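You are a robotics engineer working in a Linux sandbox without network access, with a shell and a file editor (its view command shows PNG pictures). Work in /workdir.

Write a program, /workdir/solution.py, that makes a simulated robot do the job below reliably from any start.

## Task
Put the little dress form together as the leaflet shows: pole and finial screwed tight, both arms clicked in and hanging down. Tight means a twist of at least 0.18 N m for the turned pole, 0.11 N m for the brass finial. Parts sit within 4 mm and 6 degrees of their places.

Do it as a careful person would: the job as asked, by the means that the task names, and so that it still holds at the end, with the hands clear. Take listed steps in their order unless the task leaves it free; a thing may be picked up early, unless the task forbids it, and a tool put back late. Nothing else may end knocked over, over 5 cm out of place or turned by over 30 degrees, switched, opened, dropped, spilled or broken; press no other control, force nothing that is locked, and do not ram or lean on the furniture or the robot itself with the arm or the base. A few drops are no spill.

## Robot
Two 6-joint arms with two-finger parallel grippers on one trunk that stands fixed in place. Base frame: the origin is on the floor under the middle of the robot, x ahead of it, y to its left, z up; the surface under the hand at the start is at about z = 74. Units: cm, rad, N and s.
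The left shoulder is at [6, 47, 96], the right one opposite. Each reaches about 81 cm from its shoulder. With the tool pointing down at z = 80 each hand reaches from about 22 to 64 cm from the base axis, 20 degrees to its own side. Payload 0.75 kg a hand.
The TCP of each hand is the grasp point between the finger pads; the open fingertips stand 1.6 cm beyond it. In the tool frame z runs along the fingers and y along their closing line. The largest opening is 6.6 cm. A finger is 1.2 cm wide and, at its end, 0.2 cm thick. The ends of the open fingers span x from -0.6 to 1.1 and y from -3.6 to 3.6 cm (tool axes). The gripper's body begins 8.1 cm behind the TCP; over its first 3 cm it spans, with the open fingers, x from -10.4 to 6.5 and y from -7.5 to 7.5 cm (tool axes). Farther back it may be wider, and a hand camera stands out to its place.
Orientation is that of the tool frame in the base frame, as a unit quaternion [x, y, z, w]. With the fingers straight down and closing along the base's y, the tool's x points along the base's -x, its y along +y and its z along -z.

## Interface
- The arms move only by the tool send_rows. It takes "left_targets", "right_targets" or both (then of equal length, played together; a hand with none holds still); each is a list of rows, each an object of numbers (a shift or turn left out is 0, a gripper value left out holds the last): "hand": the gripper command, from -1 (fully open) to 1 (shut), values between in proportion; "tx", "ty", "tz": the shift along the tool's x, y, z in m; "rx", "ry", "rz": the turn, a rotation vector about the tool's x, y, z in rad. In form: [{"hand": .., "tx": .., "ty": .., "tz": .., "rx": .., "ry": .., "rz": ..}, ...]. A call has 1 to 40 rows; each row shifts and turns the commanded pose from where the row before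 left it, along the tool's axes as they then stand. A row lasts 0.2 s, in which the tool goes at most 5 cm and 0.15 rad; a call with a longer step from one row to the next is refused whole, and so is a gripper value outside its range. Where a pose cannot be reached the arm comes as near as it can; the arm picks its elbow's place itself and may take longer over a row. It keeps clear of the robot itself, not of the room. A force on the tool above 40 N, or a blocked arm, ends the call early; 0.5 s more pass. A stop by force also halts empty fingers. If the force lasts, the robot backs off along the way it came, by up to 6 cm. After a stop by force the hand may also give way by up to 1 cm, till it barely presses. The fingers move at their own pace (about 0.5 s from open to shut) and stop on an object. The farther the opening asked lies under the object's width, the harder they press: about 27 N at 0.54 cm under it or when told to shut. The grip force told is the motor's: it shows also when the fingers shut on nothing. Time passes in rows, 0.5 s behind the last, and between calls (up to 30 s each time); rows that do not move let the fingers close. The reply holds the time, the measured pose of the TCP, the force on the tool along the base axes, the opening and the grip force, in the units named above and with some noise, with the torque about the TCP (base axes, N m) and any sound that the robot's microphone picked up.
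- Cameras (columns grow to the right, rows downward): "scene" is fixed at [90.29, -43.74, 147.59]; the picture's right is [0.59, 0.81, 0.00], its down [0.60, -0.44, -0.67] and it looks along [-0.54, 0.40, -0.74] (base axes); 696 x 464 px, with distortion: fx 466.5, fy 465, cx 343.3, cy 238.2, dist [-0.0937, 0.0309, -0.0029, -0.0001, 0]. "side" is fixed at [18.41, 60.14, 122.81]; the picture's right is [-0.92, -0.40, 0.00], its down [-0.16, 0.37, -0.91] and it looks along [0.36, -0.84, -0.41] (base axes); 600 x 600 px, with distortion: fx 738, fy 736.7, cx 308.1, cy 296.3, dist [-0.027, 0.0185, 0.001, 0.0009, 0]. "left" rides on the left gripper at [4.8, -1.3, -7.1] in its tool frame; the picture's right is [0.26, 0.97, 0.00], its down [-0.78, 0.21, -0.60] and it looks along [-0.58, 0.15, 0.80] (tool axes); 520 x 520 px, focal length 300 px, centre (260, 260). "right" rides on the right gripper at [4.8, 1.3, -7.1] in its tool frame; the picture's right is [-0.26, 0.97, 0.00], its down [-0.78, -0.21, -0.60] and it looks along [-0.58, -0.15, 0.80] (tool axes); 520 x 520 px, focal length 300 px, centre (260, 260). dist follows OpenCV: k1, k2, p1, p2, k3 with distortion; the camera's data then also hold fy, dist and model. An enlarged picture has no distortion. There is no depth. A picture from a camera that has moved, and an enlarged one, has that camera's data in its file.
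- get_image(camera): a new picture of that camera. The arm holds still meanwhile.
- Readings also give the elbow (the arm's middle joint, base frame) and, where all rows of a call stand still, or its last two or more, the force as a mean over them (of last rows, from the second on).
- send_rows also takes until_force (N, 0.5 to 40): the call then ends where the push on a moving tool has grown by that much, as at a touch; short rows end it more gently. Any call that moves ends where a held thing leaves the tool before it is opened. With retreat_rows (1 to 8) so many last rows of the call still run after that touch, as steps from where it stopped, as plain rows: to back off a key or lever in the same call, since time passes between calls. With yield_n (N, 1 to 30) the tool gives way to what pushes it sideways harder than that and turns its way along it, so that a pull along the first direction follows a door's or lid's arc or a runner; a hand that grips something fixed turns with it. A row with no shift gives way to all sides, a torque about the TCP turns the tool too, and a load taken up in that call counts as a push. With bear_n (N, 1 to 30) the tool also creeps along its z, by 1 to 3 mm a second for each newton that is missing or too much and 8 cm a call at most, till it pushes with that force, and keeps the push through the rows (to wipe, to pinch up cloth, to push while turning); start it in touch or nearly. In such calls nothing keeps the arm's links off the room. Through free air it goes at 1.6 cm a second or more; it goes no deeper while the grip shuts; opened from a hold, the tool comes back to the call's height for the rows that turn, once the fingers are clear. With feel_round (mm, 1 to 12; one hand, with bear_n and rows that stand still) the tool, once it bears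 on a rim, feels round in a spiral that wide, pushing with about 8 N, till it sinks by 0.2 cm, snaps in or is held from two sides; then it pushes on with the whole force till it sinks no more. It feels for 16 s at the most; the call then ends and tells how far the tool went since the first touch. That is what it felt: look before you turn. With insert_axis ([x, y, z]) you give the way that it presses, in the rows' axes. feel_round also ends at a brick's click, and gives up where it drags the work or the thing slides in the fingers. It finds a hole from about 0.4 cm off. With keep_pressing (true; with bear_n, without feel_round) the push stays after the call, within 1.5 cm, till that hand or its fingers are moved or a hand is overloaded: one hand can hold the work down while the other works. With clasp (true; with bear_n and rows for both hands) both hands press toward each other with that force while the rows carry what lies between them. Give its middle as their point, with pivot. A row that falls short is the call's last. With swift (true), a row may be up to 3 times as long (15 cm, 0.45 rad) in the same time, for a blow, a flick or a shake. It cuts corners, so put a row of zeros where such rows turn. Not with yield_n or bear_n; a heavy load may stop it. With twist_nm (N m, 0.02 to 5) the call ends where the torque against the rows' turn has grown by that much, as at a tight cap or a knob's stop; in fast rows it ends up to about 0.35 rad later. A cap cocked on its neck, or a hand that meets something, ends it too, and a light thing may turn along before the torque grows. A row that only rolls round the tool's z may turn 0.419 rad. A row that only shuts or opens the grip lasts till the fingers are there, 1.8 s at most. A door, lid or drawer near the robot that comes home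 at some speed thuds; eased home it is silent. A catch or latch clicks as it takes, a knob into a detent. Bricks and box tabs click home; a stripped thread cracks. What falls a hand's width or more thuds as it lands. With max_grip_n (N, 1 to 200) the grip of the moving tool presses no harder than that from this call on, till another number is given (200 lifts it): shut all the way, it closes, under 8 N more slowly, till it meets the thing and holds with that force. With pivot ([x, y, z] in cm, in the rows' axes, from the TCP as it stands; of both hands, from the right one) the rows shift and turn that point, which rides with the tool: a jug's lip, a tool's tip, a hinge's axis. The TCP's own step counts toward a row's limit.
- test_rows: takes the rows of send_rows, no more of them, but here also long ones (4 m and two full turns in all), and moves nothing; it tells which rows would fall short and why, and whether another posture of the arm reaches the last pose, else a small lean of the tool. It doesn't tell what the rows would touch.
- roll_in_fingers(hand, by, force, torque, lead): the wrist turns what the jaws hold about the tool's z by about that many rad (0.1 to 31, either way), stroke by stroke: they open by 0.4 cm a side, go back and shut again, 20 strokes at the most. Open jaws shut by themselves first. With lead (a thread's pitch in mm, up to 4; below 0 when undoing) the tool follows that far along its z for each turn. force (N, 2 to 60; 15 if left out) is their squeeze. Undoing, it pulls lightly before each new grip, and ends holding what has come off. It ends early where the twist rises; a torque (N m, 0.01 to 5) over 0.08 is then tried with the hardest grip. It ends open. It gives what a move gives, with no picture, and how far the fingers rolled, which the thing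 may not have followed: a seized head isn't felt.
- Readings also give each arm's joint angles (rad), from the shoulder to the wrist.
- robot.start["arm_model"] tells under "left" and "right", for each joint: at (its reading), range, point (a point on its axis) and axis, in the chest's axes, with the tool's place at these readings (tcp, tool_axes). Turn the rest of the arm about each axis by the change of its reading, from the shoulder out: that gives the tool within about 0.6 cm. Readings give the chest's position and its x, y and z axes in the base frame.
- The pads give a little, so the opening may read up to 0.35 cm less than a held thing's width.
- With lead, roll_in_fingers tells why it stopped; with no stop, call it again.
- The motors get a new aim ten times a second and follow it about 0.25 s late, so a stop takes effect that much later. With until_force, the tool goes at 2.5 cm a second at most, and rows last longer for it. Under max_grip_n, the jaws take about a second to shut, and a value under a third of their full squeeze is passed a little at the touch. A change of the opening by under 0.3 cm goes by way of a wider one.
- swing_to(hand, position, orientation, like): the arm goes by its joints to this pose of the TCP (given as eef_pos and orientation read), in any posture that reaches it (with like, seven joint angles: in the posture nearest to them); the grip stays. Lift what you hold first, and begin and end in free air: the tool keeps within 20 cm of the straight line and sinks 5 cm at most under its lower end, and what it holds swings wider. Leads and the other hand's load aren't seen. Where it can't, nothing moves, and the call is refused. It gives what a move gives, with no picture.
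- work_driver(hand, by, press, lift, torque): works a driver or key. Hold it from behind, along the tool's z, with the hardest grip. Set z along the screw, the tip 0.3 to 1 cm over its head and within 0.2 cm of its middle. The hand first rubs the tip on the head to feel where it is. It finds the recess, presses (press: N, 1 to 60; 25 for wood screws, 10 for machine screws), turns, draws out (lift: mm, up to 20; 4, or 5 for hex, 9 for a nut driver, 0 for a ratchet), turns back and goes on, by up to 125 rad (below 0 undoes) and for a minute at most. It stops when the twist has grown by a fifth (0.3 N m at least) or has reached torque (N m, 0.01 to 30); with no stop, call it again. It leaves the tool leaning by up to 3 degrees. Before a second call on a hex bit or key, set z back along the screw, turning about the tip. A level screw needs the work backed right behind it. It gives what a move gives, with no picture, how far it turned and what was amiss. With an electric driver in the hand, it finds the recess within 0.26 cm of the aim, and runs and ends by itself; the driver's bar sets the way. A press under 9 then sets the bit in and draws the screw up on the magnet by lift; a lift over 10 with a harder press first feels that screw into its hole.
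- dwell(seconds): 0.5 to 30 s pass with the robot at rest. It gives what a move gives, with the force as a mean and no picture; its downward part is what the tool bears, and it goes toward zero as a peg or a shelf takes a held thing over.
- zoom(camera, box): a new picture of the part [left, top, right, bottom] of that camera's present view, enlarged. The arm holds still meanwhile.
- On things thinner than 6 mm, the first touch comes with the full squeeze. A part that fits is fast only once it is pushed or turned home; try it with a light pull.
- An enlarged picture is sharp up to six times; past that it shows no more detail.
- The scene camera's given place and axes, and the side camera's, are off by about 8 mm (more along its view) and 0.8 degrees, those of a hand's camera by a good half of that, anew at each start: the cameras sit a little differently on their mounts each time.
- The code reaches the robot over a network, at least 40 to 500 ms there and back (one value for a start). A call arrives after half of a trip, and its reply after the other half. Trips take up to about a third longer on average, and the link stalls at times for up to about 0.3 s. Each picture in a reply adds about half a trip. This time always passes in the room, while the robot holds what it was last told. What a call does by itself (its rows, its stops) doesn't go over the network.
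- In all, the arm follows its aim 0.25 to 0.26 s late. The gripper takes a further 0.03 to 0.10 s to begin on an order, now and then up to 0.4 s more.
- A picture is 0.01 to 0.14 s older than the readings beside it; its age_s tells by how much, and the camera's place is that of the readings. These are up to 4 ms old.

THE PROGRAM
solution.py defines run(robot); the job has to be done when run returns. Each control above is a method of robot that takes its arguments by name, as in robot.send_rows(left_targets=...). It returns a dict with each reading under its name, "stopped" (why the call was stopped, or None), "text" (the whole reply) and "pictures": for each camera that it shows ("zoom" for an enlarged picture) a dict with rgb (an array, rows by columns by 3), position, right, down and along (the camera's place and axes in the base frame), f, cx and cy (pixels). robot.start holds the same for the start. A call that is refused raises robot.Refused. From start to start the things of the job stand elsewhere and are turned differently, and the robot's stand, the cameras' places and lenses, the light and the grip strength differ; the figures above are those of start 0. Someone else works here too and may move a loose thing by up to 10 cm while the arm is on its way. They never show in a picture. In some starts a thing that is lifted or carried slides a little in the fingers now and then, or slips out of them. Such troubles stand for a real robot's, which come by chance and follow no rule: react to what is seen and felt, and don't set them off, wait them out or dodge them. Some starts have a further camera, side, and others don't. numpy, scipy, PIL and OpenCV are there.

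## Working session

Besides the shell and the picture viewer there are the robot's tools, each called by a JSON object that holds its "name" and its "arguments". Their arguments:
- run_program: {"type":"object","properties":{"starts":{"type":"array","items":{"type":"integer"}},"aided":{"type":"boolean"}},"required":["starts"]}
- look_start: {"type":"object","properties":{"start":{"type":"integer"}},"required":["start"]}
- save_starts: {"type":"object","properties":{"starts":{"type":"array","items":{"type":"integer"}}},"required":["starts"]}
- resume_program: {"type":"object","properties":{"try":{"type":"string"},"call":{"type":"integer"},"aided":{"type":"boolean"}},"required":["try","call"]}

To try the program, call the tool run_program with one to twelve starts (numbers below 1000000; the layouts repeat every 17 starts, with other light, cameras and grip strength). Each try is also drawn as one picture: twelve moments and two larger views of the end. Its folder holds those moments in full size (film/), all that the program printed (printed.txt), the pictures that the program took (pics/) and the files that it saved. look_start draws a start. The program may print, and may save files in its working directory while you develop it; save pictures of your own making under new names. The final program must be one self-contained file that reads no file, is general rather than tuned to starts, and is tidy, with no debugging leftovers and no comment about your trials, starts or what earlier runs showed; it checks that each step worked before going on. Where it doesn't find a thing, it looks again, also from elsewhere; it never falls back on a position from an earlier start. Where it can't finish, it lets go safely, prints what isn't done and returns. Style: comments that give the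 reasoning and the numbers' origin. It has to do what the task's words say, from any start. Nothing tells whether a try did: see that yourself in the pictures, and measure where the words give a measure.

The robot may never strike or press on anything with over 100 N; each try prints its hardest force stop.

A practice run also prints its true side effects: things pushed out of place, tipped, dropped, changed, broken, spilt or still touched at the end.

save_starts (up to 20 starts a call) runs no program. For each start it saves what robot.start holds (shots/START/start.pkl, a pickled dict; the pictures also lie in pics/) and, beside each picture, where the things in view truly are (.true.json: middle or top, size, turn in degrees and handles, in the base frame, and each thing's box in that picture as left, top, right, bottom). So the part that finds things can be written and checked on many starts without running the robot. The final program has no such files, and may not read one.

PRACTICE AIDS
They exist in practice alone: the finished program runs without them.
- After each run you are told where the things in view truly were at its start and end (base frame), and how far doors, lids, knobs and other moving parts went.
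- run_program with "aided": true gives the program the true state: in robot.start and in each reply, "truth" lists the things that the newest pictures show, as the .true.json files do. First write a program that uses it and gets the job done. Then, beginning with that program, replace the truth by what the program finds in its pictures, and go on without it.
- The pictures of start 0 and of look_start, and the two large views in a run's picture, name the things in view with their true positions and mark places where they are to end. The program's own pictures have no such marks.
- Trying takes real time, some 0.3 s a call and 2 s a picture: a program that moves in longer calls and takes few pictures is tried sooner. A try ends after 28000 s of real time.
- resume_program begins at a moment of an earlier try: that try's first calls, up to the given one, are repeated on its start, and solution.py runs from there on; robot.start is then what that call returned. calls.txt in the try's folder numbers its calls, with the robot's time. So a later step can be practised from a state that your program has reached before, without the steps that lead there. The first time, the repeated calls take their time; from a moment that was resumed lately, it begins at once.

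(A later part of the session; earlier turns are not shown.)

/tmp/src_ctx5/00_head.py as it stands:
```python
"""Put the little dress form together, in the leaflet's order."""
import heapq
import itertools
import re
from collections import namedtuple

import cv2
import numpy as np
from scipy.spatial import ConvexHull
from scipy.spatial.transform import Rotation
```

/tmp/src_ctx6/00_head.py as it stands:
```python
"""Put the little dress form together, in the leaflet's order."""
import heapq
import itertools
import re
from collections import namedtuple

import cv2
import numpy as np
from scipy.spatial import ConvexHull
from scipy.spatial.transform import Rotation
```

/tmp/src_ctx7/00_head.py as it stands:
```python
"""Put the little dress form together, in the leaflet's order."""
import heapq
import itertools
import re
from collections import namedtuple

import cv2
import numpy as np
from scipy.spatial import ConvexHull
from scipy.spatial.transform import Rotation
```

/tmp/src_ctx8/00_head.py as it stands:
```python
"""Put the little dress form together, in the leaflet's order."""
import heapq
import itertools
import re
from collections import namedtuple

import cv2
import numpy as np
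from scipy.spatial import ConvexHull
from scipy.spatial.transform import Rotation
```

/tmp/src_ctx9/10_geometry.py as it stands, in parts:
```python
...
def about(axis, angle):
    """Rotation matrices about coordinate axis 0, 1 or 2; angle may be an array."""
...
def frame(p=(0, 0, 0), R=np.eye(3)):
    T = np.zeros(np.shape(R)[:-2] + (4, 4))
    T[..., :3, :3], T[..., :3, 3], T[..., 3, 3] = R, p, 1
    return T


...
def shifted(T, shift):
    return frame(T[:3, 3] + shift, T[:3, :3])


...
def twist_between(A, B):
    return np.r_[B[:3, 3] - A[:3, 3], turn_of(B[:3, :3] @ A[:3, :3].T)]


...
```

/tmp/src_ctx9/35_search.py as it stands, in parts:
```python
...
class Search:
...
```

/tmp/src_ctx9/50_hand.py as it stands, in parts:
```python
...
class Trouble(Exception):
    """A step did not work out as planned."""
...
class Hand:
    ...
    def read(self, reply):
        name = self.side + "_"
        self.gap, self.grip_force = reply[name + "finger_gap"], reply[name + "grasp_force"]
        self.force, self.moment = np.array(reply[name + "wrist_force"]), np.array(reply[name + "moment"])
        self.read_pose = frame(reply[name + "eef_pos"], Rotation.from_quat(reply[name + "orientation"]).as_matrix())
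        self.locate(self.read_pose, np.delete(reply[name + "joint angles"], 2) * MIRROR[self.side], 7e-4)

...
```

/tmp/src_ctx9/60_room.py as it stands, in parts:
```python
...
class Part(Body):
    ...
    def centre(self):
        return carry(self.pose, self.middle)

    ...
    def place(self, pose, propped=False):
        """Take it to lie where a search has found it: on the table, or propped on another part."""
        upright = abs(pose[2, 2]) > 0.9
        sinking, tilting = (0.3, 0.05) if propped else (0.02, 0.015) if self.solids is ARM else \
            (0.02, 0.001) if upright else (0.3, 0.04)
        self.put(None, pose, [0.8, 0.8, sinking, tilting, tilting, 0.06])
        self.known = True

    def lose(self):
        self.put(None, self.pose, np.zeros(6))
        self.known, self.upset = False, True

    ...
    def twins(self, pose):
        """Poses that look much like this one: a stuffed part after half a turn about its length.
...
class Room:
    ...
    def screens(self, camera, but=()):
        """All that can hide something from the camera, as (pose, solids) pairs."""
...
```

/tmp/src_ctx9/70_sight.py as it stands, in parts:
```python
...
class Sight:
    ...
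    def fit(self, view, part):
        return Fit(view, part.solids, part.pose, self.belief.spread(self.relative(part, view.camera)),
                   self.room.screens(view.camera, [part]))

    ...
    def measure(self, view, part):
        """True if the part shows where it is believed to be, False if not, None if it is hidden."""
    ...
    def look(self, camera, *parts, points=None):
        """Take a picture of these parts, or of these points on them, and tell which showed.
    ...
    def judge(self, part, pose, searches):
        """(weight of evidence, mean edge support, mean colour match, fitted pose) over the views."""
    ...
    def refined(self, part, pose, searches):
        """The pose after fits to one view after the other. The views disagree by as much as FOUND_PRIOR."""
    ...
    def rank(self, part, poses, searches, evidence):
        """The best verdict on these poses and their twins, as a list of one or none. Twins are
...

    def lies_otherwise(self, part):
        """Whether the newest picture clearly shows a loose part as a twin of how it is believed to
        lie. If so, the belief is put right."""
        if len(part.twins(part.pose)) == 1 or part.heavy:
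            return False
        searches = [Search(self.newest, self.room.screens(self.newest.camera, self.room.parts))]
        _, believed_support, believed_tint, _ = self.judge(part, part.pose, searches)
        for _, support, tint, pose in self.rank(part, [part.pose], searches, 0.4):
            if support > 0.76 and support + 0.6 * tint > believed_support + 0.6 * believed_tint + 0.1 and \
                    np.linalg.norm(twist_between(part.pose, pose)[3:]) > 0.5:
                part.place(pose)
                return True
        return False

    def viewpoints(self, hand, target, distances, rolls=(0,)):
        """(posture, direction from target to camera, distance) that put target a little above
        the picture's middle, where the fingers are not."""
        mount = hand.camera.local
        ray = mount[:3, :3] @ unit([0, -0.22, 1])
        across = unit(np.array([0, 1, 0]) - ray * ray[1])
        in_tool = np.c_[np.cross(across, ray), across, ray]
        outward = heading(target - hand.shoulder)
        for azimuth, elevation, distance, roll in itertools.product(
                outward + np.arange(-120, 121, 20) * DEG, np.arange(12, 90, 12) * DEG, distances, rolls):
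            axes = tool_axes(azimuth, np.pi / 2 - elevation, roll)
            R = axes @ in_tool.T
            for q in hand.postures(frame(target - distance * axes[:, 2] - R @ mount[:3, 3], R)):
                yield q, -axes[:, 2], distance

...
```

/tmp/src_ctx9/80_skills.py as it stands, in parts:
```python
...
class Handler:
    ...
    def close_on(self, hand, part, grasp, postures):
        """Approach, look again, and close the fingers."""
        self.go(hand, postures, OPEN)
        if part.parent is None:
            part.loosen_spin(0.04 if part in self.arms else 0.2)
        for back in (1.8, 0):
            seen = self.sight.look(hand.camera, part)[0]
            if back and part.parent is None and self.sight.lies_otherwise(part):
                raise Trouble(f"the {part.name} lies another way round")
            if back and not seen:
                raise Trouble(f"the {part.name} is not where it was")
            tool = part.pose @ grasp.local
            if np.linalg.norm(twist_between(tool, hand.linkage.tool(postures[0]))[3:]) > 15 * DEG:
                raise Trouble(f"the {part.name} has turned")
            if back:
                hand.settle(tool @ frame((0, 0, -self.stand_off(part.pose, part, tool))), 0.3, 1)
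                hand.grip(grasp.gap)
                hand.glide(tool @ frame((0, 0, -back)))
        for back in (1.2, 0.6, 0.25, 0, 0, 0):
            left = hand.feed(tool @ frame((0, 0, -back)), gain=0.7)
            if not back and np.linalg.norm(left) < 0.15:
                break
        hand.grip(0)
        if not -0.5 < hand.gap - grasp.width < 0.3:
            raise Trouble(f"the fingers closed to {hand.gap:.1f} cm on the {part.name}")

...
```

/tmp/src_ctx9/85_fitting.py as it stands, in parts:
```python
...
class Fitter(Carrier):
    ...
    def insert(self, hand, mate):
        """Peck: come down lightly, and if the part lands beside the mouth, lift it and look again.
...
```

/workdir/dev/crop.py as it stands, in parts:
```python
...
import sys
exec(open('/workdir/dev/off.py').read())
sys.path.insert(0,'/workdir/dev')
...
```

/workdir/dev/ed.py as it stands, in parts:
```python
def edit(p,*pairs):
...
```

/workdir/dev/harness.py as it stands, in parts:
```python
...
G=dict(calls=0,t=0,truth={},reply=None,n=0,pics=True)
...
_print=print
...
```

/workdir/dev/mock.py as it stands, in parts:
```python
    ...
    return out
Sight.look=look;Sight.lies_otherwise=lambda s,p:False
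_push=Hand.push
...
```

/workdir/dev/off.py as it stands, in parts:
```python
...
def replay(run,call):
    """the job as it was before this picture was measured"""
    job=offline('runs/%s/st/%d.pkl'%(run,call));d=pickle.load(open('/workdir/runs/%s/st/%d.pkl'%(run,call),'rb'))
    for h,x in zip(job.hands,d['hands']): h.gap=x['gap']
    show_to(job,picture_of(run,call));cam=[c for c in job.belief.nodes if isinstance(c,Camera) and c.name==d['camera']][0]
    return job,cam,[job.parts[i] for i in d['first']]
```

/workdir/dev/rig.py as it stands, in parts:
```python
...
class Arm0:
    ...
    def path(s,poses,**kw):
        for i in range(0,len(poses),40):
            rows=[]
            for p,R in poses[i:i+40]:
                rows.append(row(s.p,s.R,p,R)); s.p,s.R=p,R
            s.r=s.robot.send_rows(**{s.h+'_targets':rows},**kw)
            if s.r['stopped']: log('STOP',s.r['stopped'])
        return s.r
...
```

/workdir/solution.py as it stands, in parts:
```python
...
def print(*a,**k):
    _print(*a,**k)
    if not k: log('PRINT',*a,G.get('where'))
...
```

View /tmp/s.png

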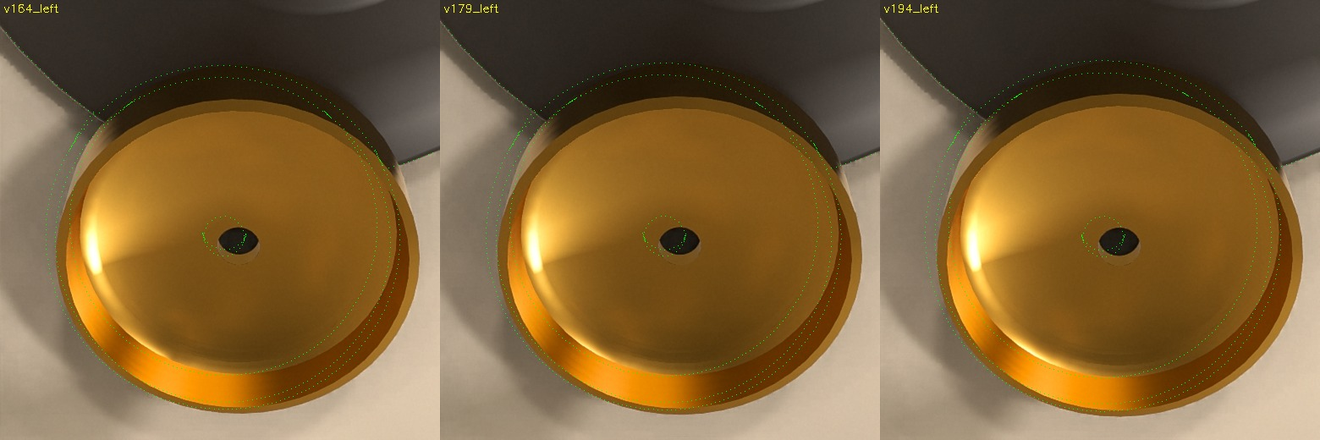

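```bash
cd /workdir; cat > /tmp/e3.py <<'E'
import sys; sys.path.insert(0,'dev')
from ed import edit
edit('src/70_sight.py',
(('    def lies_otherwise(self, part):','    def viewpoints(self'),'''    def look_closely(self, camera, part):
        """Look at a loose part that is about to be gripped, and tell whether it showed. It may lie
        as its twin; if it matches poorly, it may have been nudged, or be propped up after a fall.
        A match that is clearly better puts the belief right."""
        seen, view = self.look(camera, part)[0], self.newest
        believed, poses = self.fit(view, part).support, [part.pose]
        if believed >= 0.76 and (part.heavy or len(part.twins(part.pose)) == 1):
            return seen
        searches = [Search(view, self.room.screens(camera, self.room.parts))]
        if believed < 0.76:
            poses += [frame(part.centre, about(2, yaw)) @ shifted(part.pose, -part.centre) for yaw in (-0.08, 0.08)]
            poses += [self.refined(part, pose, searches * 2) for pose in poses if part.upset]
        least = believed + 0.6 * self.judge(part, part.pose, searches)[2] + 0.1
        for _, support, tint, pose in self.rank(part, poses, searches, 0.4):
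            if support > 0.76 and support + 0.6 * tint > least:
                part.place(pose, part.upset)
                return self.measure(view, part)
        return seen

'''))
edit('src/80_skills.py',
('''            seen = self.sight.look(hand.camera, part)[0]
            if back and part.parent is None and self.sight.lies_otherwise(part):
                raise Trouble(f"the {part.name} lies another way round")
            if back and not seen:
                raise Trouble(f"the {part.name} is not where it was")
''','''            loose = back and part.parent is None
            seen = self.sight.look_closely(hand.camera, part) if loose else self.sight.look(hand.camera, part)[0]
            if back and not seen:
                if loose and seen is False:
                    part.lose()
                raise Trouble(f"the {part.name} is not where it was")
'''))
E
python3 /tmp/e3.py; sed -i 's/Sight.lies_otherwise=lambda s,p:False/Sight.look_closely=lambda s,c,p:s.look(c,p)[0]/' dev/mock.py
cat > /tmp/t18.py <<'E'
exec(open('/workdir/dev/off.py').read())
import re
def log(*a): pass
def one(run,call,upset=None,quiet=False):
    job,cam,first=replay(run,call);p=first[0];G['pics']=False
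    if p.parent is not None: return
    if upset is not None: p.upset=upset
    before=p.pose;t=time.process_time();placed=[]
    pl=p.place;p.place=lambda *a:(placed.append(1),pl(*a))
    r=job.sight.look_closely(cam,p);tw=twist_between(before,p.pose)
    if not quiet or placed or not r: _print(run,call,p.name,r,'placed' if placed else '','%.2f'%job.sight.fit(job.sight.newest,p).support,p.centre.round(2),tw.round(2),'%.1f s'%(time.process_time()-t))
if len(sys.argv)==1:
    for c in (730,763,796,827): one('046_start48',c)
    for c in (164,179,194): one('046_start47',c,True)
for run in sys.argv[1:]:
    w=0
    for l in open('/workdir/runs/%s/log.txt'%run):
        if '>> take ' in l: w=1
        m=re.match(r'(\d+) v\d+_(left|right)',l)
        if w and m: w=0;one(run,int(m[1]),quiet=True)
E
export OMP_NUM_THREADS=1 OPENBLAS_NUM_THREADS=1; python3 /tmp/t18.py; cd runs; (python3 /tmp/t18.py 044_* > /tmp/o1.txt 2>&1 & python3 /tmp/t18.py 045_* 046_start3[57] 046_start4[14] > /tmp/o2.txt 2>&1; wait); cat /tmp/o1.txt /tmp/o2.txt | cut -c1-170
```

```text
046_start48 730 padded arm True  0.76 [ 47.   -13.91  75.11] [-0.07 -0.15  0.44  0.38  0.05  0.05] 1.0 s
046_start48 763 padded arm True placed 0.92 [ 46.92 -13.5   74.92] [-0.19  0.48  0.05  0.02  0.01  0.08] 1.0 s
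046_start48 796 padded arm True placed 0.90 [ 46.91 -13.48  74.95] [-0.2   0.52  0.06  0.04  0.01  0.08] 1.2 s
046_start48 827 padded arm True placed 0.89 [ 46.89 -13.47  74.95] [-0.21  0.53  0.08  0.05  0.01  0.08] 1.3 s
046_start47 164 pin dish True placed 0.98 [36.24 17.33 75.11] [-0.26  0.05  0.49 -0.16  0.1  -0.14] 3.7 s
046_start47 179 pin dish True placed 0.98 [36.23 17.34 75.11] [-0.27  0.05  0.5  -0.15  0.11  0.04] 3.6 s
046_start47 194 pin dish True placed 0.98 [36.23 17.33 75.12] [-0.27  0.06  0.52 -0.16  0.09 -0.16] 3.5 s
044_start103 406 brass finial None  0.00 [34.02 -1.03 75.8 ] [0. 0. 0. 0. 0. 0.] 0.1 s
044_start110 87 pin dish False  0.12 [53.17 11.51 74.62] [0. 0. 0. 0. 0. 0.] 1.6 s
044_start111 42 neck cap False  0.01 [37.55 13.34 74.48] [0. 0. 0. 0. 0. 0.] 0.7 s
045_start112 138 pin dish False  0.02 [45.44 26.39 74.59] [0. 0. 0. 0. 0. 0.] 1.7 s
045_start116 82 pin dish False  0.05 [48.05 22.19 74.63] [0. 0. 0. 0. 0. 0.] 1.4 s
```

```bash
cd /workdir; cat > /tmp/e4.py <<'E'
import sys; sys.path.insert(0,'dev')
from ed import edit
edit('src/70_sight.py',
('''        seen, view = self.look(camera, part)[0], self.newest
        believed, poses = self.fit(view, part).support, [part.pose]
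        if believed >= 0.76 and''','''        centre, about_centre = part.centre, shifted(part.pose, -part.centre)
        seen, view = self.look(camera, part)[0], self.newest
        believed, poses = self.fit(view, part).support, [part.pose]
        if believed >= 0.82 and'''),
('''        if believed < 0.76:
            poses += [frame(part.centre, about(2, yaw)) @ shifted(part.pose, -part.centre) for yaw in (-0.08, 0.08)]
''','''        if believed < 0.82:
            poses += [frame(centre, about(2, yaw)) @ about_centre for yaw in (-0.08, 0.08)]
'''))
E
python3 /tmp/e4.py; export OMP_NUM_THREADS=1 OPENBLAS_NUM_THREADS=1; python3 /tmp/t18.py; cd runs; (python3 /tmp/t18.py 044_* > /tmp/o1.txt 2>&1 & python3 /tmp/t18.py 045_* 046_start3[57] 046_start4[14] > /tmp/o2.txt 2>&1; wait); cat /tmp/o1.txt /tmp/o2.txt | cut -c1-170; cd ..; n=$(grep "PRINT Step 3" runs/046_start41/log.txt | cut -d' ' -f1); dev/lg 046_start41 $((n-32)) $((n+2)) 150 | cut -c1-130
```

```text
046_start48 730 padded arm True placed 0.91 [ 46.96 -13.74  74.86] [-0.15  0.22  0.   -0.02 -0.    0.07] 1.7 s
046_start48 763 padded arm True placed 0.92 [ 46.92 -13.5   74.89] [-0.2   0.48  0.   -0.01  0.    0.07] 1.3 s
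046_start48 796 padded arm True placed 0.92 [ 46.9  -13.49  74.91] [-0.21  0.51  0.   -0.02  0.    0.07] 1.3 s
046_start48 827 padded arm True placed 0.92 [ 46.88 -13.48  74.89] [-0.22  0.53  0.   -0.01  0.    0.08] 1.2 s
046_start47 164 pin dish True placed 0.98 [36.24 17.33 75.11] [-0.26  0.05  0.49 -0.16  0.1  -0.14] 3.6 s
046_start47 179 pin dish True placed 0.98 [36.23 17.34 75.11] [-0.27  0.05  0.5  -0.15  0.11  0.04] 3.4 s
046_start47 194 pin dish True placed 0.98 [36.23 17.33 75.12] [-0.27  0.06  0.52 -0.16  0.09 -0.16] 3.2 s
044_start103 406 brass finial None  0.00 [34.02 -1.03 75.8 ] [0. 0. 0. 0. 0. 0.] 0.1 s
044_start110 87 pin dish False  0.12 [53.17 11.51 74.62] [0. 0. 0. 0. 0. 0.] 1.5 s
044_start111 42 neck cap False  0.01 [37.55 13.34 74.48] [0. 0. 0. 0. 0. 0.] 0.8 s
045_start112 138 pin dish False  0.02 [45.44 26.39 74.59] [0. 0. 0. 0. 0. 0.] 1.6 s
045_start116 82 pin dish False  0.05 [48.05 22.19 74.63] [0. 0. 0. 0. 0. 0.] 1.6 s
045_start128 802 padded arm True placed 0.90 [37.3  -7.73 74.86] [-0.21 -0.33 -0.    0.01 -0.01 -0.02] 1.7 s
225 v225_left f300 foot 0.98/1/0.5 d[0.19 0.06 0.01], dish 0.93/1/0.7, pole 0.91/2/0.9 d[ 0.01  0.01 -0.1 ]
226  l follow5 38.92 17.51 82.18 F -0 0 -0.5
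227  l follow5 38.96 17.49 82.20 F 2 -2 -0.3
228  l grip1 38.99 17.53 82.19 F 0 0 -0.4 gap 2.46 28.4
229  l feed 38.99 17.53 82.19 F 0 -0 0.0
230  l roll14 38.98 17.53 82.13 F 0 -0 1.4 Mz 0.07 q [-0.73  0.51  1.67 -0.01  0.97  2.64]
230 >> regrip left turned pole  
231  l grip1 38.98 17.52 82.15 F -1 1 -0.4 gap 3.54 0.0
232  l roll14 38.99 17.42 82.21 F 1 -0 -0.5 Mz -0.05 q [-0.73  0.51  1.67 -0.02  0.97 -2.89]
233 v233_left f300 foot 0.99/1/0.4 d[-0.08 -0.1   0.02], dish 0.92/3/0.7, pole 0.89/2/0.8 d[-0.01  0.02 -0.1 ]
234  l follow5 38.76 17.44 82.22 F -1 2 -0.8
235  l follow5 38.89 17.41 82.22 F -1 0 -0.6
236  l grip1 38.96 17.39 82.23 F 0 -1 -0.5 gap 2.46 27.7
237  l feed 38.95 17.38 82.23 F 1 0 -3.3
238  l roll14 38.99 17.26 82.21 F -1 -0 -7.8 Mz 0.16 q [-0.73  0.51  1.68 -0.02  0.96  2.64]
238 >> regrip left turned pole  
239  l grip1 38.96 17.25 82.21 F 1 -1 0.3 gap 3.54 0.0
240  l roll14 39.05 17.27 82.25 F 1 -1 -2.4 Mz -0.04 q [-0.73  0.51  1.67 -0.01  0.96 -2.88]
241 v241_left f300 foot 0.99/2/0.4 d[-0.05 -0.25  0.02], dish 0.87/9/0.7, pole 0.91/5/0.8 d[ 0.01  0.03 -0.12]
242  l follow5 38.81 17.17 82.28 F -2 0 0.4
243  l follow5 38.87 17.21 82.00 F -2 1 0.3
244  l grip1 38.88 17.23 82.00 F -0 1 2.2 gap 2.46 28.0
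245  l feed 38.89 17.22 81.99 F -2 1 10.7
246 TEXT send_rows stopped in row 3 (left hand): the torque grew by the amount asked; the commanded pose is now the measured one [
246  l roll14 38.79 17.02 82.00 F 1 -1 -0.4 Mz -0.2 q [-0.74  0.52  1.67 -0.01  0.97 -2.45]
247  l feed 38.83 17.04 82.01 F -3 1 6.4
248  l roll1 38.81 17.04 82.00 F -3 2 4.9 Mz 0.14
249  l roll1 38.81 17.00 81.99 F -2 2 7.1 Mz 0.16
250  l roll1 38.77 16.94 81.99 F -2 0 8.2 Mz 0.02
251  l roll1 38.78 16.92 81.99 F -3 1 4.9 Mz 0.21
252  l roll1 38.76 16.88 81.99 F -2 1 7.4 Mz 0.18
253  l roll1 38.73 16.84 81.98 F -3 0 5.3 Mz 0.1
254  l roll1 38.73 16.82 81.99 F -3 0 6.1 Mz 0.22
255  l roll1 38.67 16.77 81.99 F -5 1 4.2 Mz 0.07
256  l roll1 38.66 16.69 81.95 F -2 -2 8.5 Mz 0.04
257  l relax1 38.65 16.68 81.95 F 0 -1 2.8
257 PRINT Step 3, the pole, screwed tight: the fingers are 2.0 cm apart on the turned pole. ['main', 'main', 'finish', 'work', 'f'
257 >> recover
257 >> free_hand left
259  l relax1 38.66 16.67 81.96 F 0 -1 -0.5
```

```bash
cd /workdir; cat dev/build.py; python3 dev/build.py; python3 -m pyflakes solution.py 2>&1 | head; python3 -m pycodestyle --version 2>&1 | head -1; awk 'length>120{print FILENAME":"FNR": "length}' src/*.py; cat src/00_head.py; grep -nEi "trial|start [0-9]|earlier run|debug|TODO|print\(|open\(|pickle|truth" solution.py; python3 - <<'E'
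import ast,re
s=open('/workdir/solution.py').read();t=ast.parse(s)
names=[n.name for n in ast.walk(t) if isinstance(n,(ast.FunctionDef,ast.ClassDef))]+[x.id for n in t.body if isinstance(n,ast.Assign) for tt in n.targets for x in ast.walk(tt) if isinstance(x,ast.Name)]+[a.asname or a.name for n in t.body if isinstance(n,(ast.Import,ast.ImportFrom)) for a in n.names]
print('unused',[n for n in set(names) if len(re.findall(r'\b%s\b'%re.escape(n),s))<2])
attrs={n.attr for n in ast.walk(t) if isinstance(n,ast.Attribute) and isinstance(n.ctx,ast.Store)}-{n.attr for n in ast.walk(t) if isinstance(n,ast.Attribute) and isinstance(n.ctx,ast.Load)}
print('never read',attrs)
for f in ast.walk(t):
    if isinstance(f,ast.FunctionDef):
        used={n.id for n in ast.walk(f) if isinstance(n,ast.Name) and isinstance(n.ctx,ast.Load)}
        u=[a.arg for a in f.args.args if a.arg not in used and a.arg!='self']+[n.id for n in ast.walk(f) if isinstance(n,ast.Name) and isinstance(n.ctx,ast.Store) and n.id not in used and n.id!='_']
        if u: print(f.name,u)
E
```

```text
import glob,sys,base64,zlib
def source(extra=()):
    out=[]
    for f in sorted(glob.glob('/workdir/src/*.py'))+list(extra):
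        if f.endswith('.pkl'): out.append('CK=pickle.loads(zlib.decompress(base64.b64decode(%r)))'%base64.b64encode(zlib.compress(open(f,'rb').read())))
        else: out.append(open(f).read().strip('\n'))
    return '\n\n\n'.join(out)+'\n'
if __name__=='__main__':
    open('/workdir/solution.py','w').write(source(sys.argv[1:]))
python3.13: No module named pyflakes
python3.13: No module named pycodestyle
src/30_picture.py:83: 124
src/60_room.py:79: 124
src/60_room.py:327: 122
src/60_room.py:348: 124
src/70_sight.py:152: 124
src/70_sight.py:158: 129
src/70_sight.py:194: 128
src/80_skills.py:116: 121
src/80_skills.py:132: 131
src/80_skills.py:155: 124
src/80_skills.py:158: 124
src/80_skills.py:199: 125
src/82_survey.py:44: 127
src/84_carrying.py:29: 123
src/89_hanging.py:107: 121
"""Put the little dress form together, in the leaflet's order."""
import functools
import heapq
import itertools
import re
from collections import namedtuple

import cv2
import numpy as np
from scipy.spatial import ConvexHull
from scipy.spatial.transform import Rotation
2938:                    print(f"Step {name}: {trouble}.")
2949:                    print(f"While letting go: {trouble}.")
2956:        print("Not done:", "; ".join(left))
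2958:        print("The dress form is together.")
unused ['CREASE', 'on_plane', '__getattr__']
never read {'right'}
__init__ ['pixel']
```

```bash
cd /workdir; awk 'length>120{print FILENAME":"FNR":"$0}' src/*.py; grep -n -A8 "def on_plane" src/*.py; grep -n "CREASE\|self\.right\b" src/*.py; grep -n "pixel" src/30_picture.py | head -20; cat src/25_shapes.py | cut -c1-130 | grep -n "#"
```

```text
src/30_picture.py:83:                                 cv2.INTER_LINEAR, borderMode=cv2.BORDER_REPLICATE) / np.float32(3) for d in (-1.5, 0, 1.5))
src/60_room.py:79:        return [self.all_round(frame(R=about(1, tilt)) @ poses[0], 12 if flat else 45) for poses in lying for tilt in tilts]
src/60_room.py:327:            return all((self.clearances(hand, line[i::4], gap, floor=floor, enough=needed.max()) >= needed[:, i::4]).all()
src/60_room.py:348:            q = outs[-1] + (ins[-1] - outs[-1]) * random.random() + ([0, -0.5, 0, 0, 0, 0] + random.normal(size=6)) * spread
src/70_sight.py:152:        screens = self.room.part_screens([part, *riders]) + [(pose @ inverse(part.pose) @ p.pose, p.solids) for p in riders]
src/70_sight.py:158:                    rows.append([fit.share, fit.edges.px_per_cm, fit.support, search.colour_match(part.solids, fit.pose, hiding),
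src/70_sight.py:194:            candidates += self.suggestions(part, search, [part.rests(), *(part.falls() if part.upset else ())], self.room.parts)
src/80_skills.py:116:            clear = self.room.clearance(hand, postures, gap, load, [*but, self.room.other(hand)], TABLE_Z - 1.5, 2).min()
src/80_skills.py:132:                    (length == 0 or self.room.space(outline + np.linspace(draw, 0 * draw, 4, False)[:, None], [part]).min() > 0.8):
src/80_skills.py:155:            rated = self.rate_arrival(hand, part, inverse(part.local), min(hand.gap + 2.2, OPEN), goal, approach, fine, but)
src/80_skills.py:158:                moves.append(Move(cost + 0.02 * np.abs(rated[1][-1] - hand.joints).sum(), hand, None, goal, None, rated[1]))
src/80_skills.py:199:                    hand, [tool, shifted(tool, draw + UP * 3), tool @ frame((0, 0, -back / 2)), tool @ frame((0, 0, -back))],
src/82_survey.py:44:                if not any(p in self.arms and p.known and np.linalg.norm(p.pose[:3, 3] - seat[:3, 3]) < 1 for p in self.parts):
src/84_carrying.py:29:        near, far = (np.linalg.norm((spots - h.shoulder)[:, :2], axis=1)[:, None] for h in (self.fitter_of(part), carrier))
src/89_hanging.py:107:            goals = [(0.6 * (angle_between(seat[:3, 0], move.goal[:3, 0]) > 5 * DEG), seat) for seat in self.shoulders()]
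src/30_picture.py:46:    def on_plane(self, pixel, z):
src/30_picture.py-47-        ray = self.ray(pixel)
src/30_picture.py-48-        return self.eye + ray * (z - self.eye[2]) / min(ray[2], -1e-3)
src/30_picture.py-49-
src/30_picture.py-50-    def shows(self, points, screens=()):
src/30_picture.py-51-        pixel = self.project(points)
src/30_picture.py-52-        seen = ((pixel > 3) & (pixel < self.size - 4)).all(1)
src/30_picture.py-53-        seen[seen] = ~hidden(points[seen], self.eye, screens)
src/30_picture.py-54-        return seen
src/20_solids.py:4:OUTLINE, CREASE, TAPE = 0, 1, 2
src/80_skills.py:53:        self.hands = self.left, self.right = [Hand(robot, self.belief, side) for side in SHOULDER]
16:        self.centre = np.array([picture["cx"], picture["cy"]]) - 0.5  # pixel centres count from 0
43:    def ray(self, pixel):
44:        return unit(self.pose[:3, :3] @ np.r_[(pixel - self.centre) / self.focal, 1])
46:    def on_plane(self, pixel, z):
47:        ray = self.ray(pixel)
51:        pixel = self.project(points)
52:        seen = ((pixel > 3) & (pixel < self.size - 4)).all(1)
56:    def pixel_rates(self, points, origin):
57:        """How the points' pixels move with a twist about origin: shape (n, 2, 6)."""
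65:        """For each of eight directions of the normal, how clearly an edge runs near each pixel."""
75:    def edge_strength(self, pixel, normal, kind, reach, tape_px):
76:        """Strength of an edge (or of a dark line) in half-pixel steps along each normal."""
81:            line = pixel[rows, None] + normal[rows, None] * (steps + offset)[:, None]
117:    def pixels(self, view, pose):
118:        pixel = view.project(carry(pose, self.points))
119:        tangent = unit(view.project(carry(pose, self.points + 0.01 * self.tangent)) - pixel)
120:        return pixel, tangent[:, ::-1] * [1, -1]
124:        pixel, normal = self.pixels(view, pose)
125:        steps, s = view.edge_strength(pixel, normal, self.kind, reach, max(2.0, 0.12 * self.px_per_cm))
131:        return pixel, normal, offset, weight
1:# The parts, measured from enlarged pictures. Each has its origin in the middle of its underside,
2:# but for the padded arm: its origin is where the peg leaves the washer, the peg runs along x.
18:SOCKET = np.array([5.0, 0.1, 15.48])  # mouth of the hole in the shoulder on the torso's +x side
```

```bash
cd /workdir; sed -n '175,$p' src/60_room.py
```

```text
        return cells.reshape(-1, int(np.ptp(BENCH[:, 1]) / self.CELL)).astype(np.uint8)

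    def pixels(self, points):
        return (points[..., 1::-1] - BENCH[0, ::-1]) / self.CELL

    def covered(self, parts, margin=0.0):
        """The table's map, marked where these parts stand."""
        image = self.as_image(np.zeros(len(self.cells)))
        for part in parts:
            cv2.fillConvexPoly(image, cv2.convexHull(np.rint(self.pixels(part.corners)).astype(np.int32)), 1)
        return cv2.distanceTransform(1 - image, cv2.DIST_L2, 5) * self.CELL <= margin

    def map_table(self, searches):
        """Find the bare table, what stands on it besides the parts, and the leaflet's foot line."""
        shown, plain = np.zeros((2, len(self.cells)))
        for search in searches:
            search.refresh()
            seen = search.view.shows(self.cells, search.robot_screens() + self.part_screens([]))
            shown += seen
            plain += seen & pick(search.plain, search.view.project(self.cells))
        # Tall things hide what lies behind them, so a third of the views is enough.
        under_parts = self.covered(self.parts, 1.6)
        bare = cv2.morphologyEx(self.as_image(plain > shown / 3) | under_parts, cv2.MORPH_OPEN, np.ones((5, 5)))
        bare = cv2.morphologyEx(bare, cv2.MORPH_CLOSE, np.ones((3, 3)))
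        islands = cv2.connectedComponents(bare, connectivity=4)[1]
        self.bare = np.isin(islands, islands[under_parts & (bare > 0)])
        outline = cv2.fillConvexPoly(0 * bare, cv2.convexHull(cv2.findNonZero(self.bare.astype(np.uint8))), 1)
        things = (cv2.erode(outline, np.ones((7, 7))) > 0) & ~self.bare & (self.as_image(shown > 0) > 0)
        things[1::2] = things[:, 1::2] = False
        # Bobbins and reels are all taken to be as high as the reels, 4.4 cm.
        self.clutter = np.vstack([self.cells[things.ravel()] + UP * z for z in (1.5, 4.4)])
        centres = np.array([p.centre for p in self.parts])
        column, row = np.rint(self.pixels(centres)).astype(int).T
        beyond = np.pad(self.bare[row.max():, column.min():column.max()], ((0, 1), (0, 0)))
        foot_line = centres[:, 0].max() + np.median(beyond.argmin(0)) * self.CELL
        self.reaches = np.array([(max(p.corners[:, 0].max() + 1, foot_line), p.centre[1]) for p in self.parts])

    def space(self, points, but):
        """How far points over the table are from its rim and from all that stands on it."""
        free = self.bare & ~self.covered([p for p in self.parts if p.known and p not in but])
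        distance = cv2.distanceTransform(np.pad(free, 1).astype(np.uint8), cv2.DIST_L2, 5) * self.CELL
        return pick(distance, self.pixels(points) + 1)

    def other(self, hand):
        return next(h for h in self.hands if h is not hand)

    def part_screens(self, but):
        return [(p.pose, p.solids) for p in self.parts if p.known and p not in but]

    def screens(self, camera, but=()):
        """All that can hide something from the camera, as (pose, solids) pairs."""
        screens = self.part_screens(but) + [(np.eye(4), [PLATE])]
        for hand in self.hands:
            if hand in but:
                continue
            palm, *fingers = hand.solids()
            screens += fingers
            if hand.camera is not camera:
                _, elbow, wrist, _ = chain(hand.shoulder, hand.joints + hand.linkage.errors[:6])
                screens += [palm] + [(frame(a, turn_between(UP, unit(b - a))), [LINK_BLOCK])
                                     for a, b in ((wrist, elbow), (elbow, hand.shoulder))]
        return screens

    def furniture(self, points):
        """Distance from the robot's own plate and mast, and from the leaflet, which leans back."""
        x, y, z = np.moveaxis(points, -1, 0)
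        robot = np.minimum(np.maximum(x - PLATE_X, z - PLATE_Z), np.maximum(x - MAST_X, np.abs(y) - MAST_Y))
        leaflet = np.maximum(0.9 * (self.leaflet_x(y) + 0.45 * (z - TABLE_Z) - x), z - TABLE_Z - 27)
        return np.minimum(robot, leaflet)

    def obstacles(self, hand, but):
        """Points with radii: the parts, the clutter and the other arm."""
        points = [self.clutter] + [carry(p.pose, p.points) for p in self.parts
                                   if p.known and p not in but and not p.rides_on(hand.linkage)]
        radii = [np.zeros(sum(map(len, points)))]
        other = self.other(hand)
        if other not in but:
            _, elbow, wrist, _ = chain(other.shoulder, other.joints + other.linkage.errors[:6])
            links = np.vstack([np.linspace(other.shoulder, elbow, 12), np.linspace(elbow, wrist, 12)])
            shell = np.vstack([carry(pose, s.shell) for pose, solids in other.solids() for s in solids])
            points += [links, shell]
            radii += [np.full(len(links), self.LINK + 1), np.full(len(shell), 0.5)]
        return np.vstack(points), np.concatenate(radii)

    def clearance(self, *arguments, **options):
        return self.clearances(*arguments, **options).min(0)

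    def clearances(self, hand, postures, gap=None, load=None, but=(), floor=TABLE_Z, enough=5.0):
        """For each posture, how far the arm stays above the floor and, up to `enough`, from all else.
        `load` is a list of (part, its pose in the tool); what the hand holds now, if left out."""
        postures = np.atleast_2d(postures)
        tools = hand.linkage.tool(postures)
        _, elbows, wrists, _ = chain(hand.shoulder, postures + hand.linkage.errors[:6])
        if load is None:
            load = [(p, inverse(hand.pose) @ p.pose) for p in self.parts if p.rides_on(hand.linkage)]
        pieces = [(pose, s) for pose, solids in hand.solids(np.eye(4), gap) for s in solids]
        pieces += [(pose, part.hull) for part, pose in load]
        corners = np.vstack([carry(pose, s.corners) for pose, s in pieces])
        corners = np.einsum("nij,kj->nki", tools[:, :3, :3], corners) + tools[:, None, :3, 3]
        links = np.linspace(elbows, wrists, 4).swapaxes(0, 1)
        height = np.minimum(corners[..., 2].min(1), links[..., 2].min(1) - self.LINK) - floor
        clear = np.minimum(self.furniture(corners).min(1), self.furniture(links).min(1) - self.LINK).clip(max=enough)
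        points, radii = self.obstacles(hand, [*but, *(part for part, _ in load)])
        if len(points):
            clear = np.minimum(clear, (to_segments(points, elbows, wrists) - radii).min(1) - self.LINK)
            local = np.einsum("nki,nij->nkj", points - tools[:, None, :3, 3], tools[:, :3, :3])
            for pose, solid in pieces:
                box_of = carry(pose, solid.corners)
                pad = enough + radii[:, None]
                i, k = np.nonzero(((local > box_of.min(0) - pad) & (local < box_of.max(0) + pad)).all(2))
                np.minimum.at(clear, i, solid.distance(carry(inverse(pose), local[i, k])) - radii[k])
        return np.array([height, clear])

    def raised(self, hand, q, height, aside=0.0):
        """A posture with the tool higher up, drawn in and tipped outward as far as that takes."""
        pose = hand.linkage.tool(q)
        outward = level(heading(pose[:3, 3] - hand.shoulder))
        for inward, tip in [(0, 0), (0.3, 0.015), (0.6, 0.03), (0.9, 0.045)]:
            twist = height * np.r_[UP + aside - inward * outward, tip * np.cross(outward, UP)]
            for higher in hand.postures(nudged(pose, twist)):
                if np.abs(higher - q).max() < 0.6 + 0.04 * height:
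                    return higher
        return None

    def rungs(self, hand, q, height, gap):
        """Postures a step higher, the roomiest first: straight up where nothing is near, else aslant."""
        asides = [0.0] + [length * level(k * np.pi / 4) for length in (0.5, 1.2) for k in range(8)]
        rungs = [higher for higher in (self.raised(hand, q, height, aside) for aside in asides) if higher is not None]
        room = self.clearances(hand, rungs, gap, enough=4)[1] if rungs else np.zeros(0)
        return [rungs[i] for i in np.argsort(0.02 * np.arange(len(rungs)) - room)]

    def plan(self, hand, goal, gap=None, margin=2.5):
        """Waypoints to goal. Near either end the way may be as tight as that end is."""
        start, floor = hand.joints, self.floor
        gap = max(hand.gap, gap or 0)
        ends = hand.linkage.tool(np.array([start, goal]))
        at_ends = self.clearances(hand, [start, goal], gap, floor=floor)

        def free(a, b):
            line = np.linspace(a, b, int(np.abs((b - a) * [60, 60, 45, 20, 20, 12]).sum() / 2.5) + 2)
            tools = hand.linkage.tool(line)
            away = (np.linalg.norm(tools[:, None, :3, 3] - ends[:, :3, 3], axis=2)
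                    + 3 * np.linalg.norm(tools[:, None, :3, :3] - ends[:, :3, :3], axis=(2, 3)))
            needed = np.minimum(margin, (at_ends[:, None] - 0.3 + 0.15 * away).min(2))
            if a[4] * b[4] < 0:  # the swing through the straight wrist wants more room
                needed[:, np.abs(line[:, 4]) < hand.STRAIGHT] *= 2
            if roomy(line[1:]).min() < min(roomy(start), 0):
                return False
            if hand.held is not None:
                stalls = hand.held.solids is FOOT and b[1] < a[1] - 0.01 and strain(line).max() > hand.strength + 0.3
                if stalls or hand.held.tipped(tools, ends):
                    return False
            return all((self.clearances(hand, line[i::4], gap, floor=floor, enough=needed.max()) >= needed[:, i::4]).all()
                       for i in range(min(4, len(line))))

        def free_back(a, b):
            return free(b, a)

        if free(start, goal):
            return [goal]
        outs, ins = [start], [goal]
        for height in (4, 4, 5, 6, 6, 7):
            for ladder, joins in ((outs, free), (ins, free_back)):
                higher = next((q for q in self.rungs(hand, ladder[-1], height, gap) if joins(ladder[-1], q)), None)
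                if higher is not None:
                    ladder.append(higher)
                    for i, j in itertools.product(range(len(outs)), range(len(ins))):
                        if (outs[i] is higher or ins[j] is higher) and free(outs[i], ins[j]):
                            return self.shortened(outs[:i + 1] + ins[j::-1], free)
        # Two trees of random postures grow toward each other, first from close by.
        random, trees = np.random.default_rng(0), [[outs[:i + 1] for i in range(len(outs))],
                                                   [ins[:i + 1] for i in range(len(ins))]]
        for spread in np.linspace(0.15, 0.5, 150):
            q = outs[-1] + (ins[-1] - outs[-1]) * random.random() + ([0, -0.5, 0, 0, 0, 0] + random.normal(size=6)) * spread
            q = np.clip(q, JOINT_LOW + [0.1, 0.1, 0.5, 0.1, 0.1, 0.1], JOINT_HIGH - 0.1)
            q[4] = np.copysign(max(abs(q[4]), hand.STRAIGHT), q[4])
            joined = []
            for tree, joins in zip(trees, (free, free_back)):
                branch = min(tree, key=lambda b: np.abs(b[-1] - q).sum())
                step = branch[-1] + (q - branch[-1]) * 0.15
                if joins(branch[-1], q):
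                    tree.append(branch + [q])
                    joined.append(branch)
                elif abs(step[4]) > hand.STRAIGHT and joins(branch[-1], step):
                    tree.append(branch + [step])
            if len(joined) == 2:
                return self.shortened(joined[0] + [q] + joined[1][::-1], free)
        raise NoWay(f"no free way for the {hand.side} arm")

    @staticmethod
    def shortened(way, free):
        short = [way[0]]
        for i in range(1, len(way) - 1):
            if not free(short[-1], way[i + 1]):
                short.append(way[i])
        return short[1:] + way[-1:]


LINK_BLOCK = box((-3, 3), (-3, 3), (-3, FOREARM + 3))
PLATE_X, PLATE_Z = 19, 83.5  # the front and the top of the plate that the arms stand on
MAST_X, MAST_Y = 8, 15  # the mast between the arms, and the head that hangs forward from it, lie within these
PLATE = box((-20, PLATE_X), (-60, 60), (TABLE_Z - 5, PLATE_Z))
```

```bash
cd /workdir; ls src dev; wc -l src/*.py solution.py; awk 'length>120{print FILENAME":"FNR":"$0}' src/*.py
```

```text
dev:
ba.py
ba2.py
base0.py
build.py
crop.py
drops.py
e1.py
e2.py
e3.py
e4.py
e5.py
e6.py
e7.py
e8.py
e9.py
ed.py
h2.py
harness.py
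kin.py
lg
lib.py
mkdrops.py
mock.py
off.py
pics.py
rig.py
shapes0.py
sheet.py
t_arm.py
t_ba.py
t_cal.py
t_col.py
t_ekf.py
t_err.py
t_fk.py
t_fric.py
t_grip.py
t_prof.py
t_roll.py
t_search.py
t_survey.py
t_torso.py
vis0.py

src:
00_head.py
10_geometry.py
20_solids.py
25_shapes.py
30_picture.py
35_search.py
40_belief.py
50_hand.py
60_room.py
70_sight.py
80_skills.py
82_survey.py
84_carrying.py
85_fitting.py
87_screwing.py
89_hanging.py
95_job.py
    11 src/00_head.py
   133 src/10_geometry.py
   148 src/20_solids.py
    36 src/25_shapes.py
   206 src/30_picture.py
   104 src/35_search.py
   118 src/40_belief.py
   304 src/50_hand.py
   376 src/60_room.py
   295 src/70_sight.py
   352 src/80_skills.py
   127 src/82_survey.py
   217 src/84_carrying.py
   138 src/85_fitting.py
   109 src/87_screwing.py
   127 src/89_hanging.py
   129 src/95_job.py
  2962 solution.py
  5892 total
src/30_picture.py:83:                                 cv2.INTER_LINEAR, borderMode=cv2.BORDER_REPLICATE) / np.float32(3) for d in (-1.5, 0, 1.5))
src/60_room.py:79:        return [self.all_round(frame(R=about(1, tilt)) @ poses[0], 12 if flat else 45) for poses in lying for tilt in tilts]
src/60_room.py:327:            return all((self.clearances(hand, line[i::4], gap, floor=floor, enough=needed.max()) >= needed[:, i::4]).all()
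src/60_room.py:348:            q = outs[-1] + (ins[-1] - outs[-1]) * random.random() + ([0, -0.5, 0, 0, 0, 0] + random.normal(size=6)) * spread
src/70_sight.py:152:        screens = self.room.part_screens([part, *riders]) + [(pose @ inverse(part.pose) @ p.pose, p.solids) for p in riders]
src/70_sight.py:158:                    rows.append([fit.share, fit.edges.px_per_cm, fit.support, search.colour_match(part.solids, fit.pose, hiding),
src/70_sight.py:194:            candidates += self.suggestions(part, search, [part.rests(), *(part.falls() if part.upset else ())], self.room.parts)
src/80_skills.py:116:            clear = self.room.clearance(hand, postures, gap, load, [*but, self.room.other(hand)], TABLE_Z - 1.5, 2).min()
src/80_skills.py:132:                    (length == 0 or self.room.space(outline + np.linspace(draw, 0 * draw, 4, False)[:, None], [part]).min() > 0.8):
src/80_skills.py:155:            rated = self.rate_arrival(hand, part, inverse(part.local), min(hand.gap + 2.2, OPEN), goal, approach, fine, but)
src/80_skills.py:158:                moves.append(Move(cost + 0.02 * np.abs(rated[1][-1] - hand.joints).sum(), hand, None, goal, None, rated[1]))
src/80_skills.py:199:                    hand, [tool, shifted(tool, draw + UP * 3), tool @ frame((0, 0, -back / 2)), tool @ frame((0, 0, -back))],
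src/82_survey.py:44:                if not any(p in self.arms and p.known and np.linalg.norm(p.pose[:3, 3] - seat[:3, 3]) < 1 for p in self.parts):
src/84_carrying.py:29:        near, far = (np.linalg.norm((spots - h.shoulder)[:, :2], axis=1)[:, None] for h in (self.fitter_of(part), carrier))
src/89_hanging.py:107:            goals = [(0.6 * (angle_between(seat[:3, 0], move.goal[:3, 0]) > 5 * DEG), seat) for seat in self.shoulders()]
```

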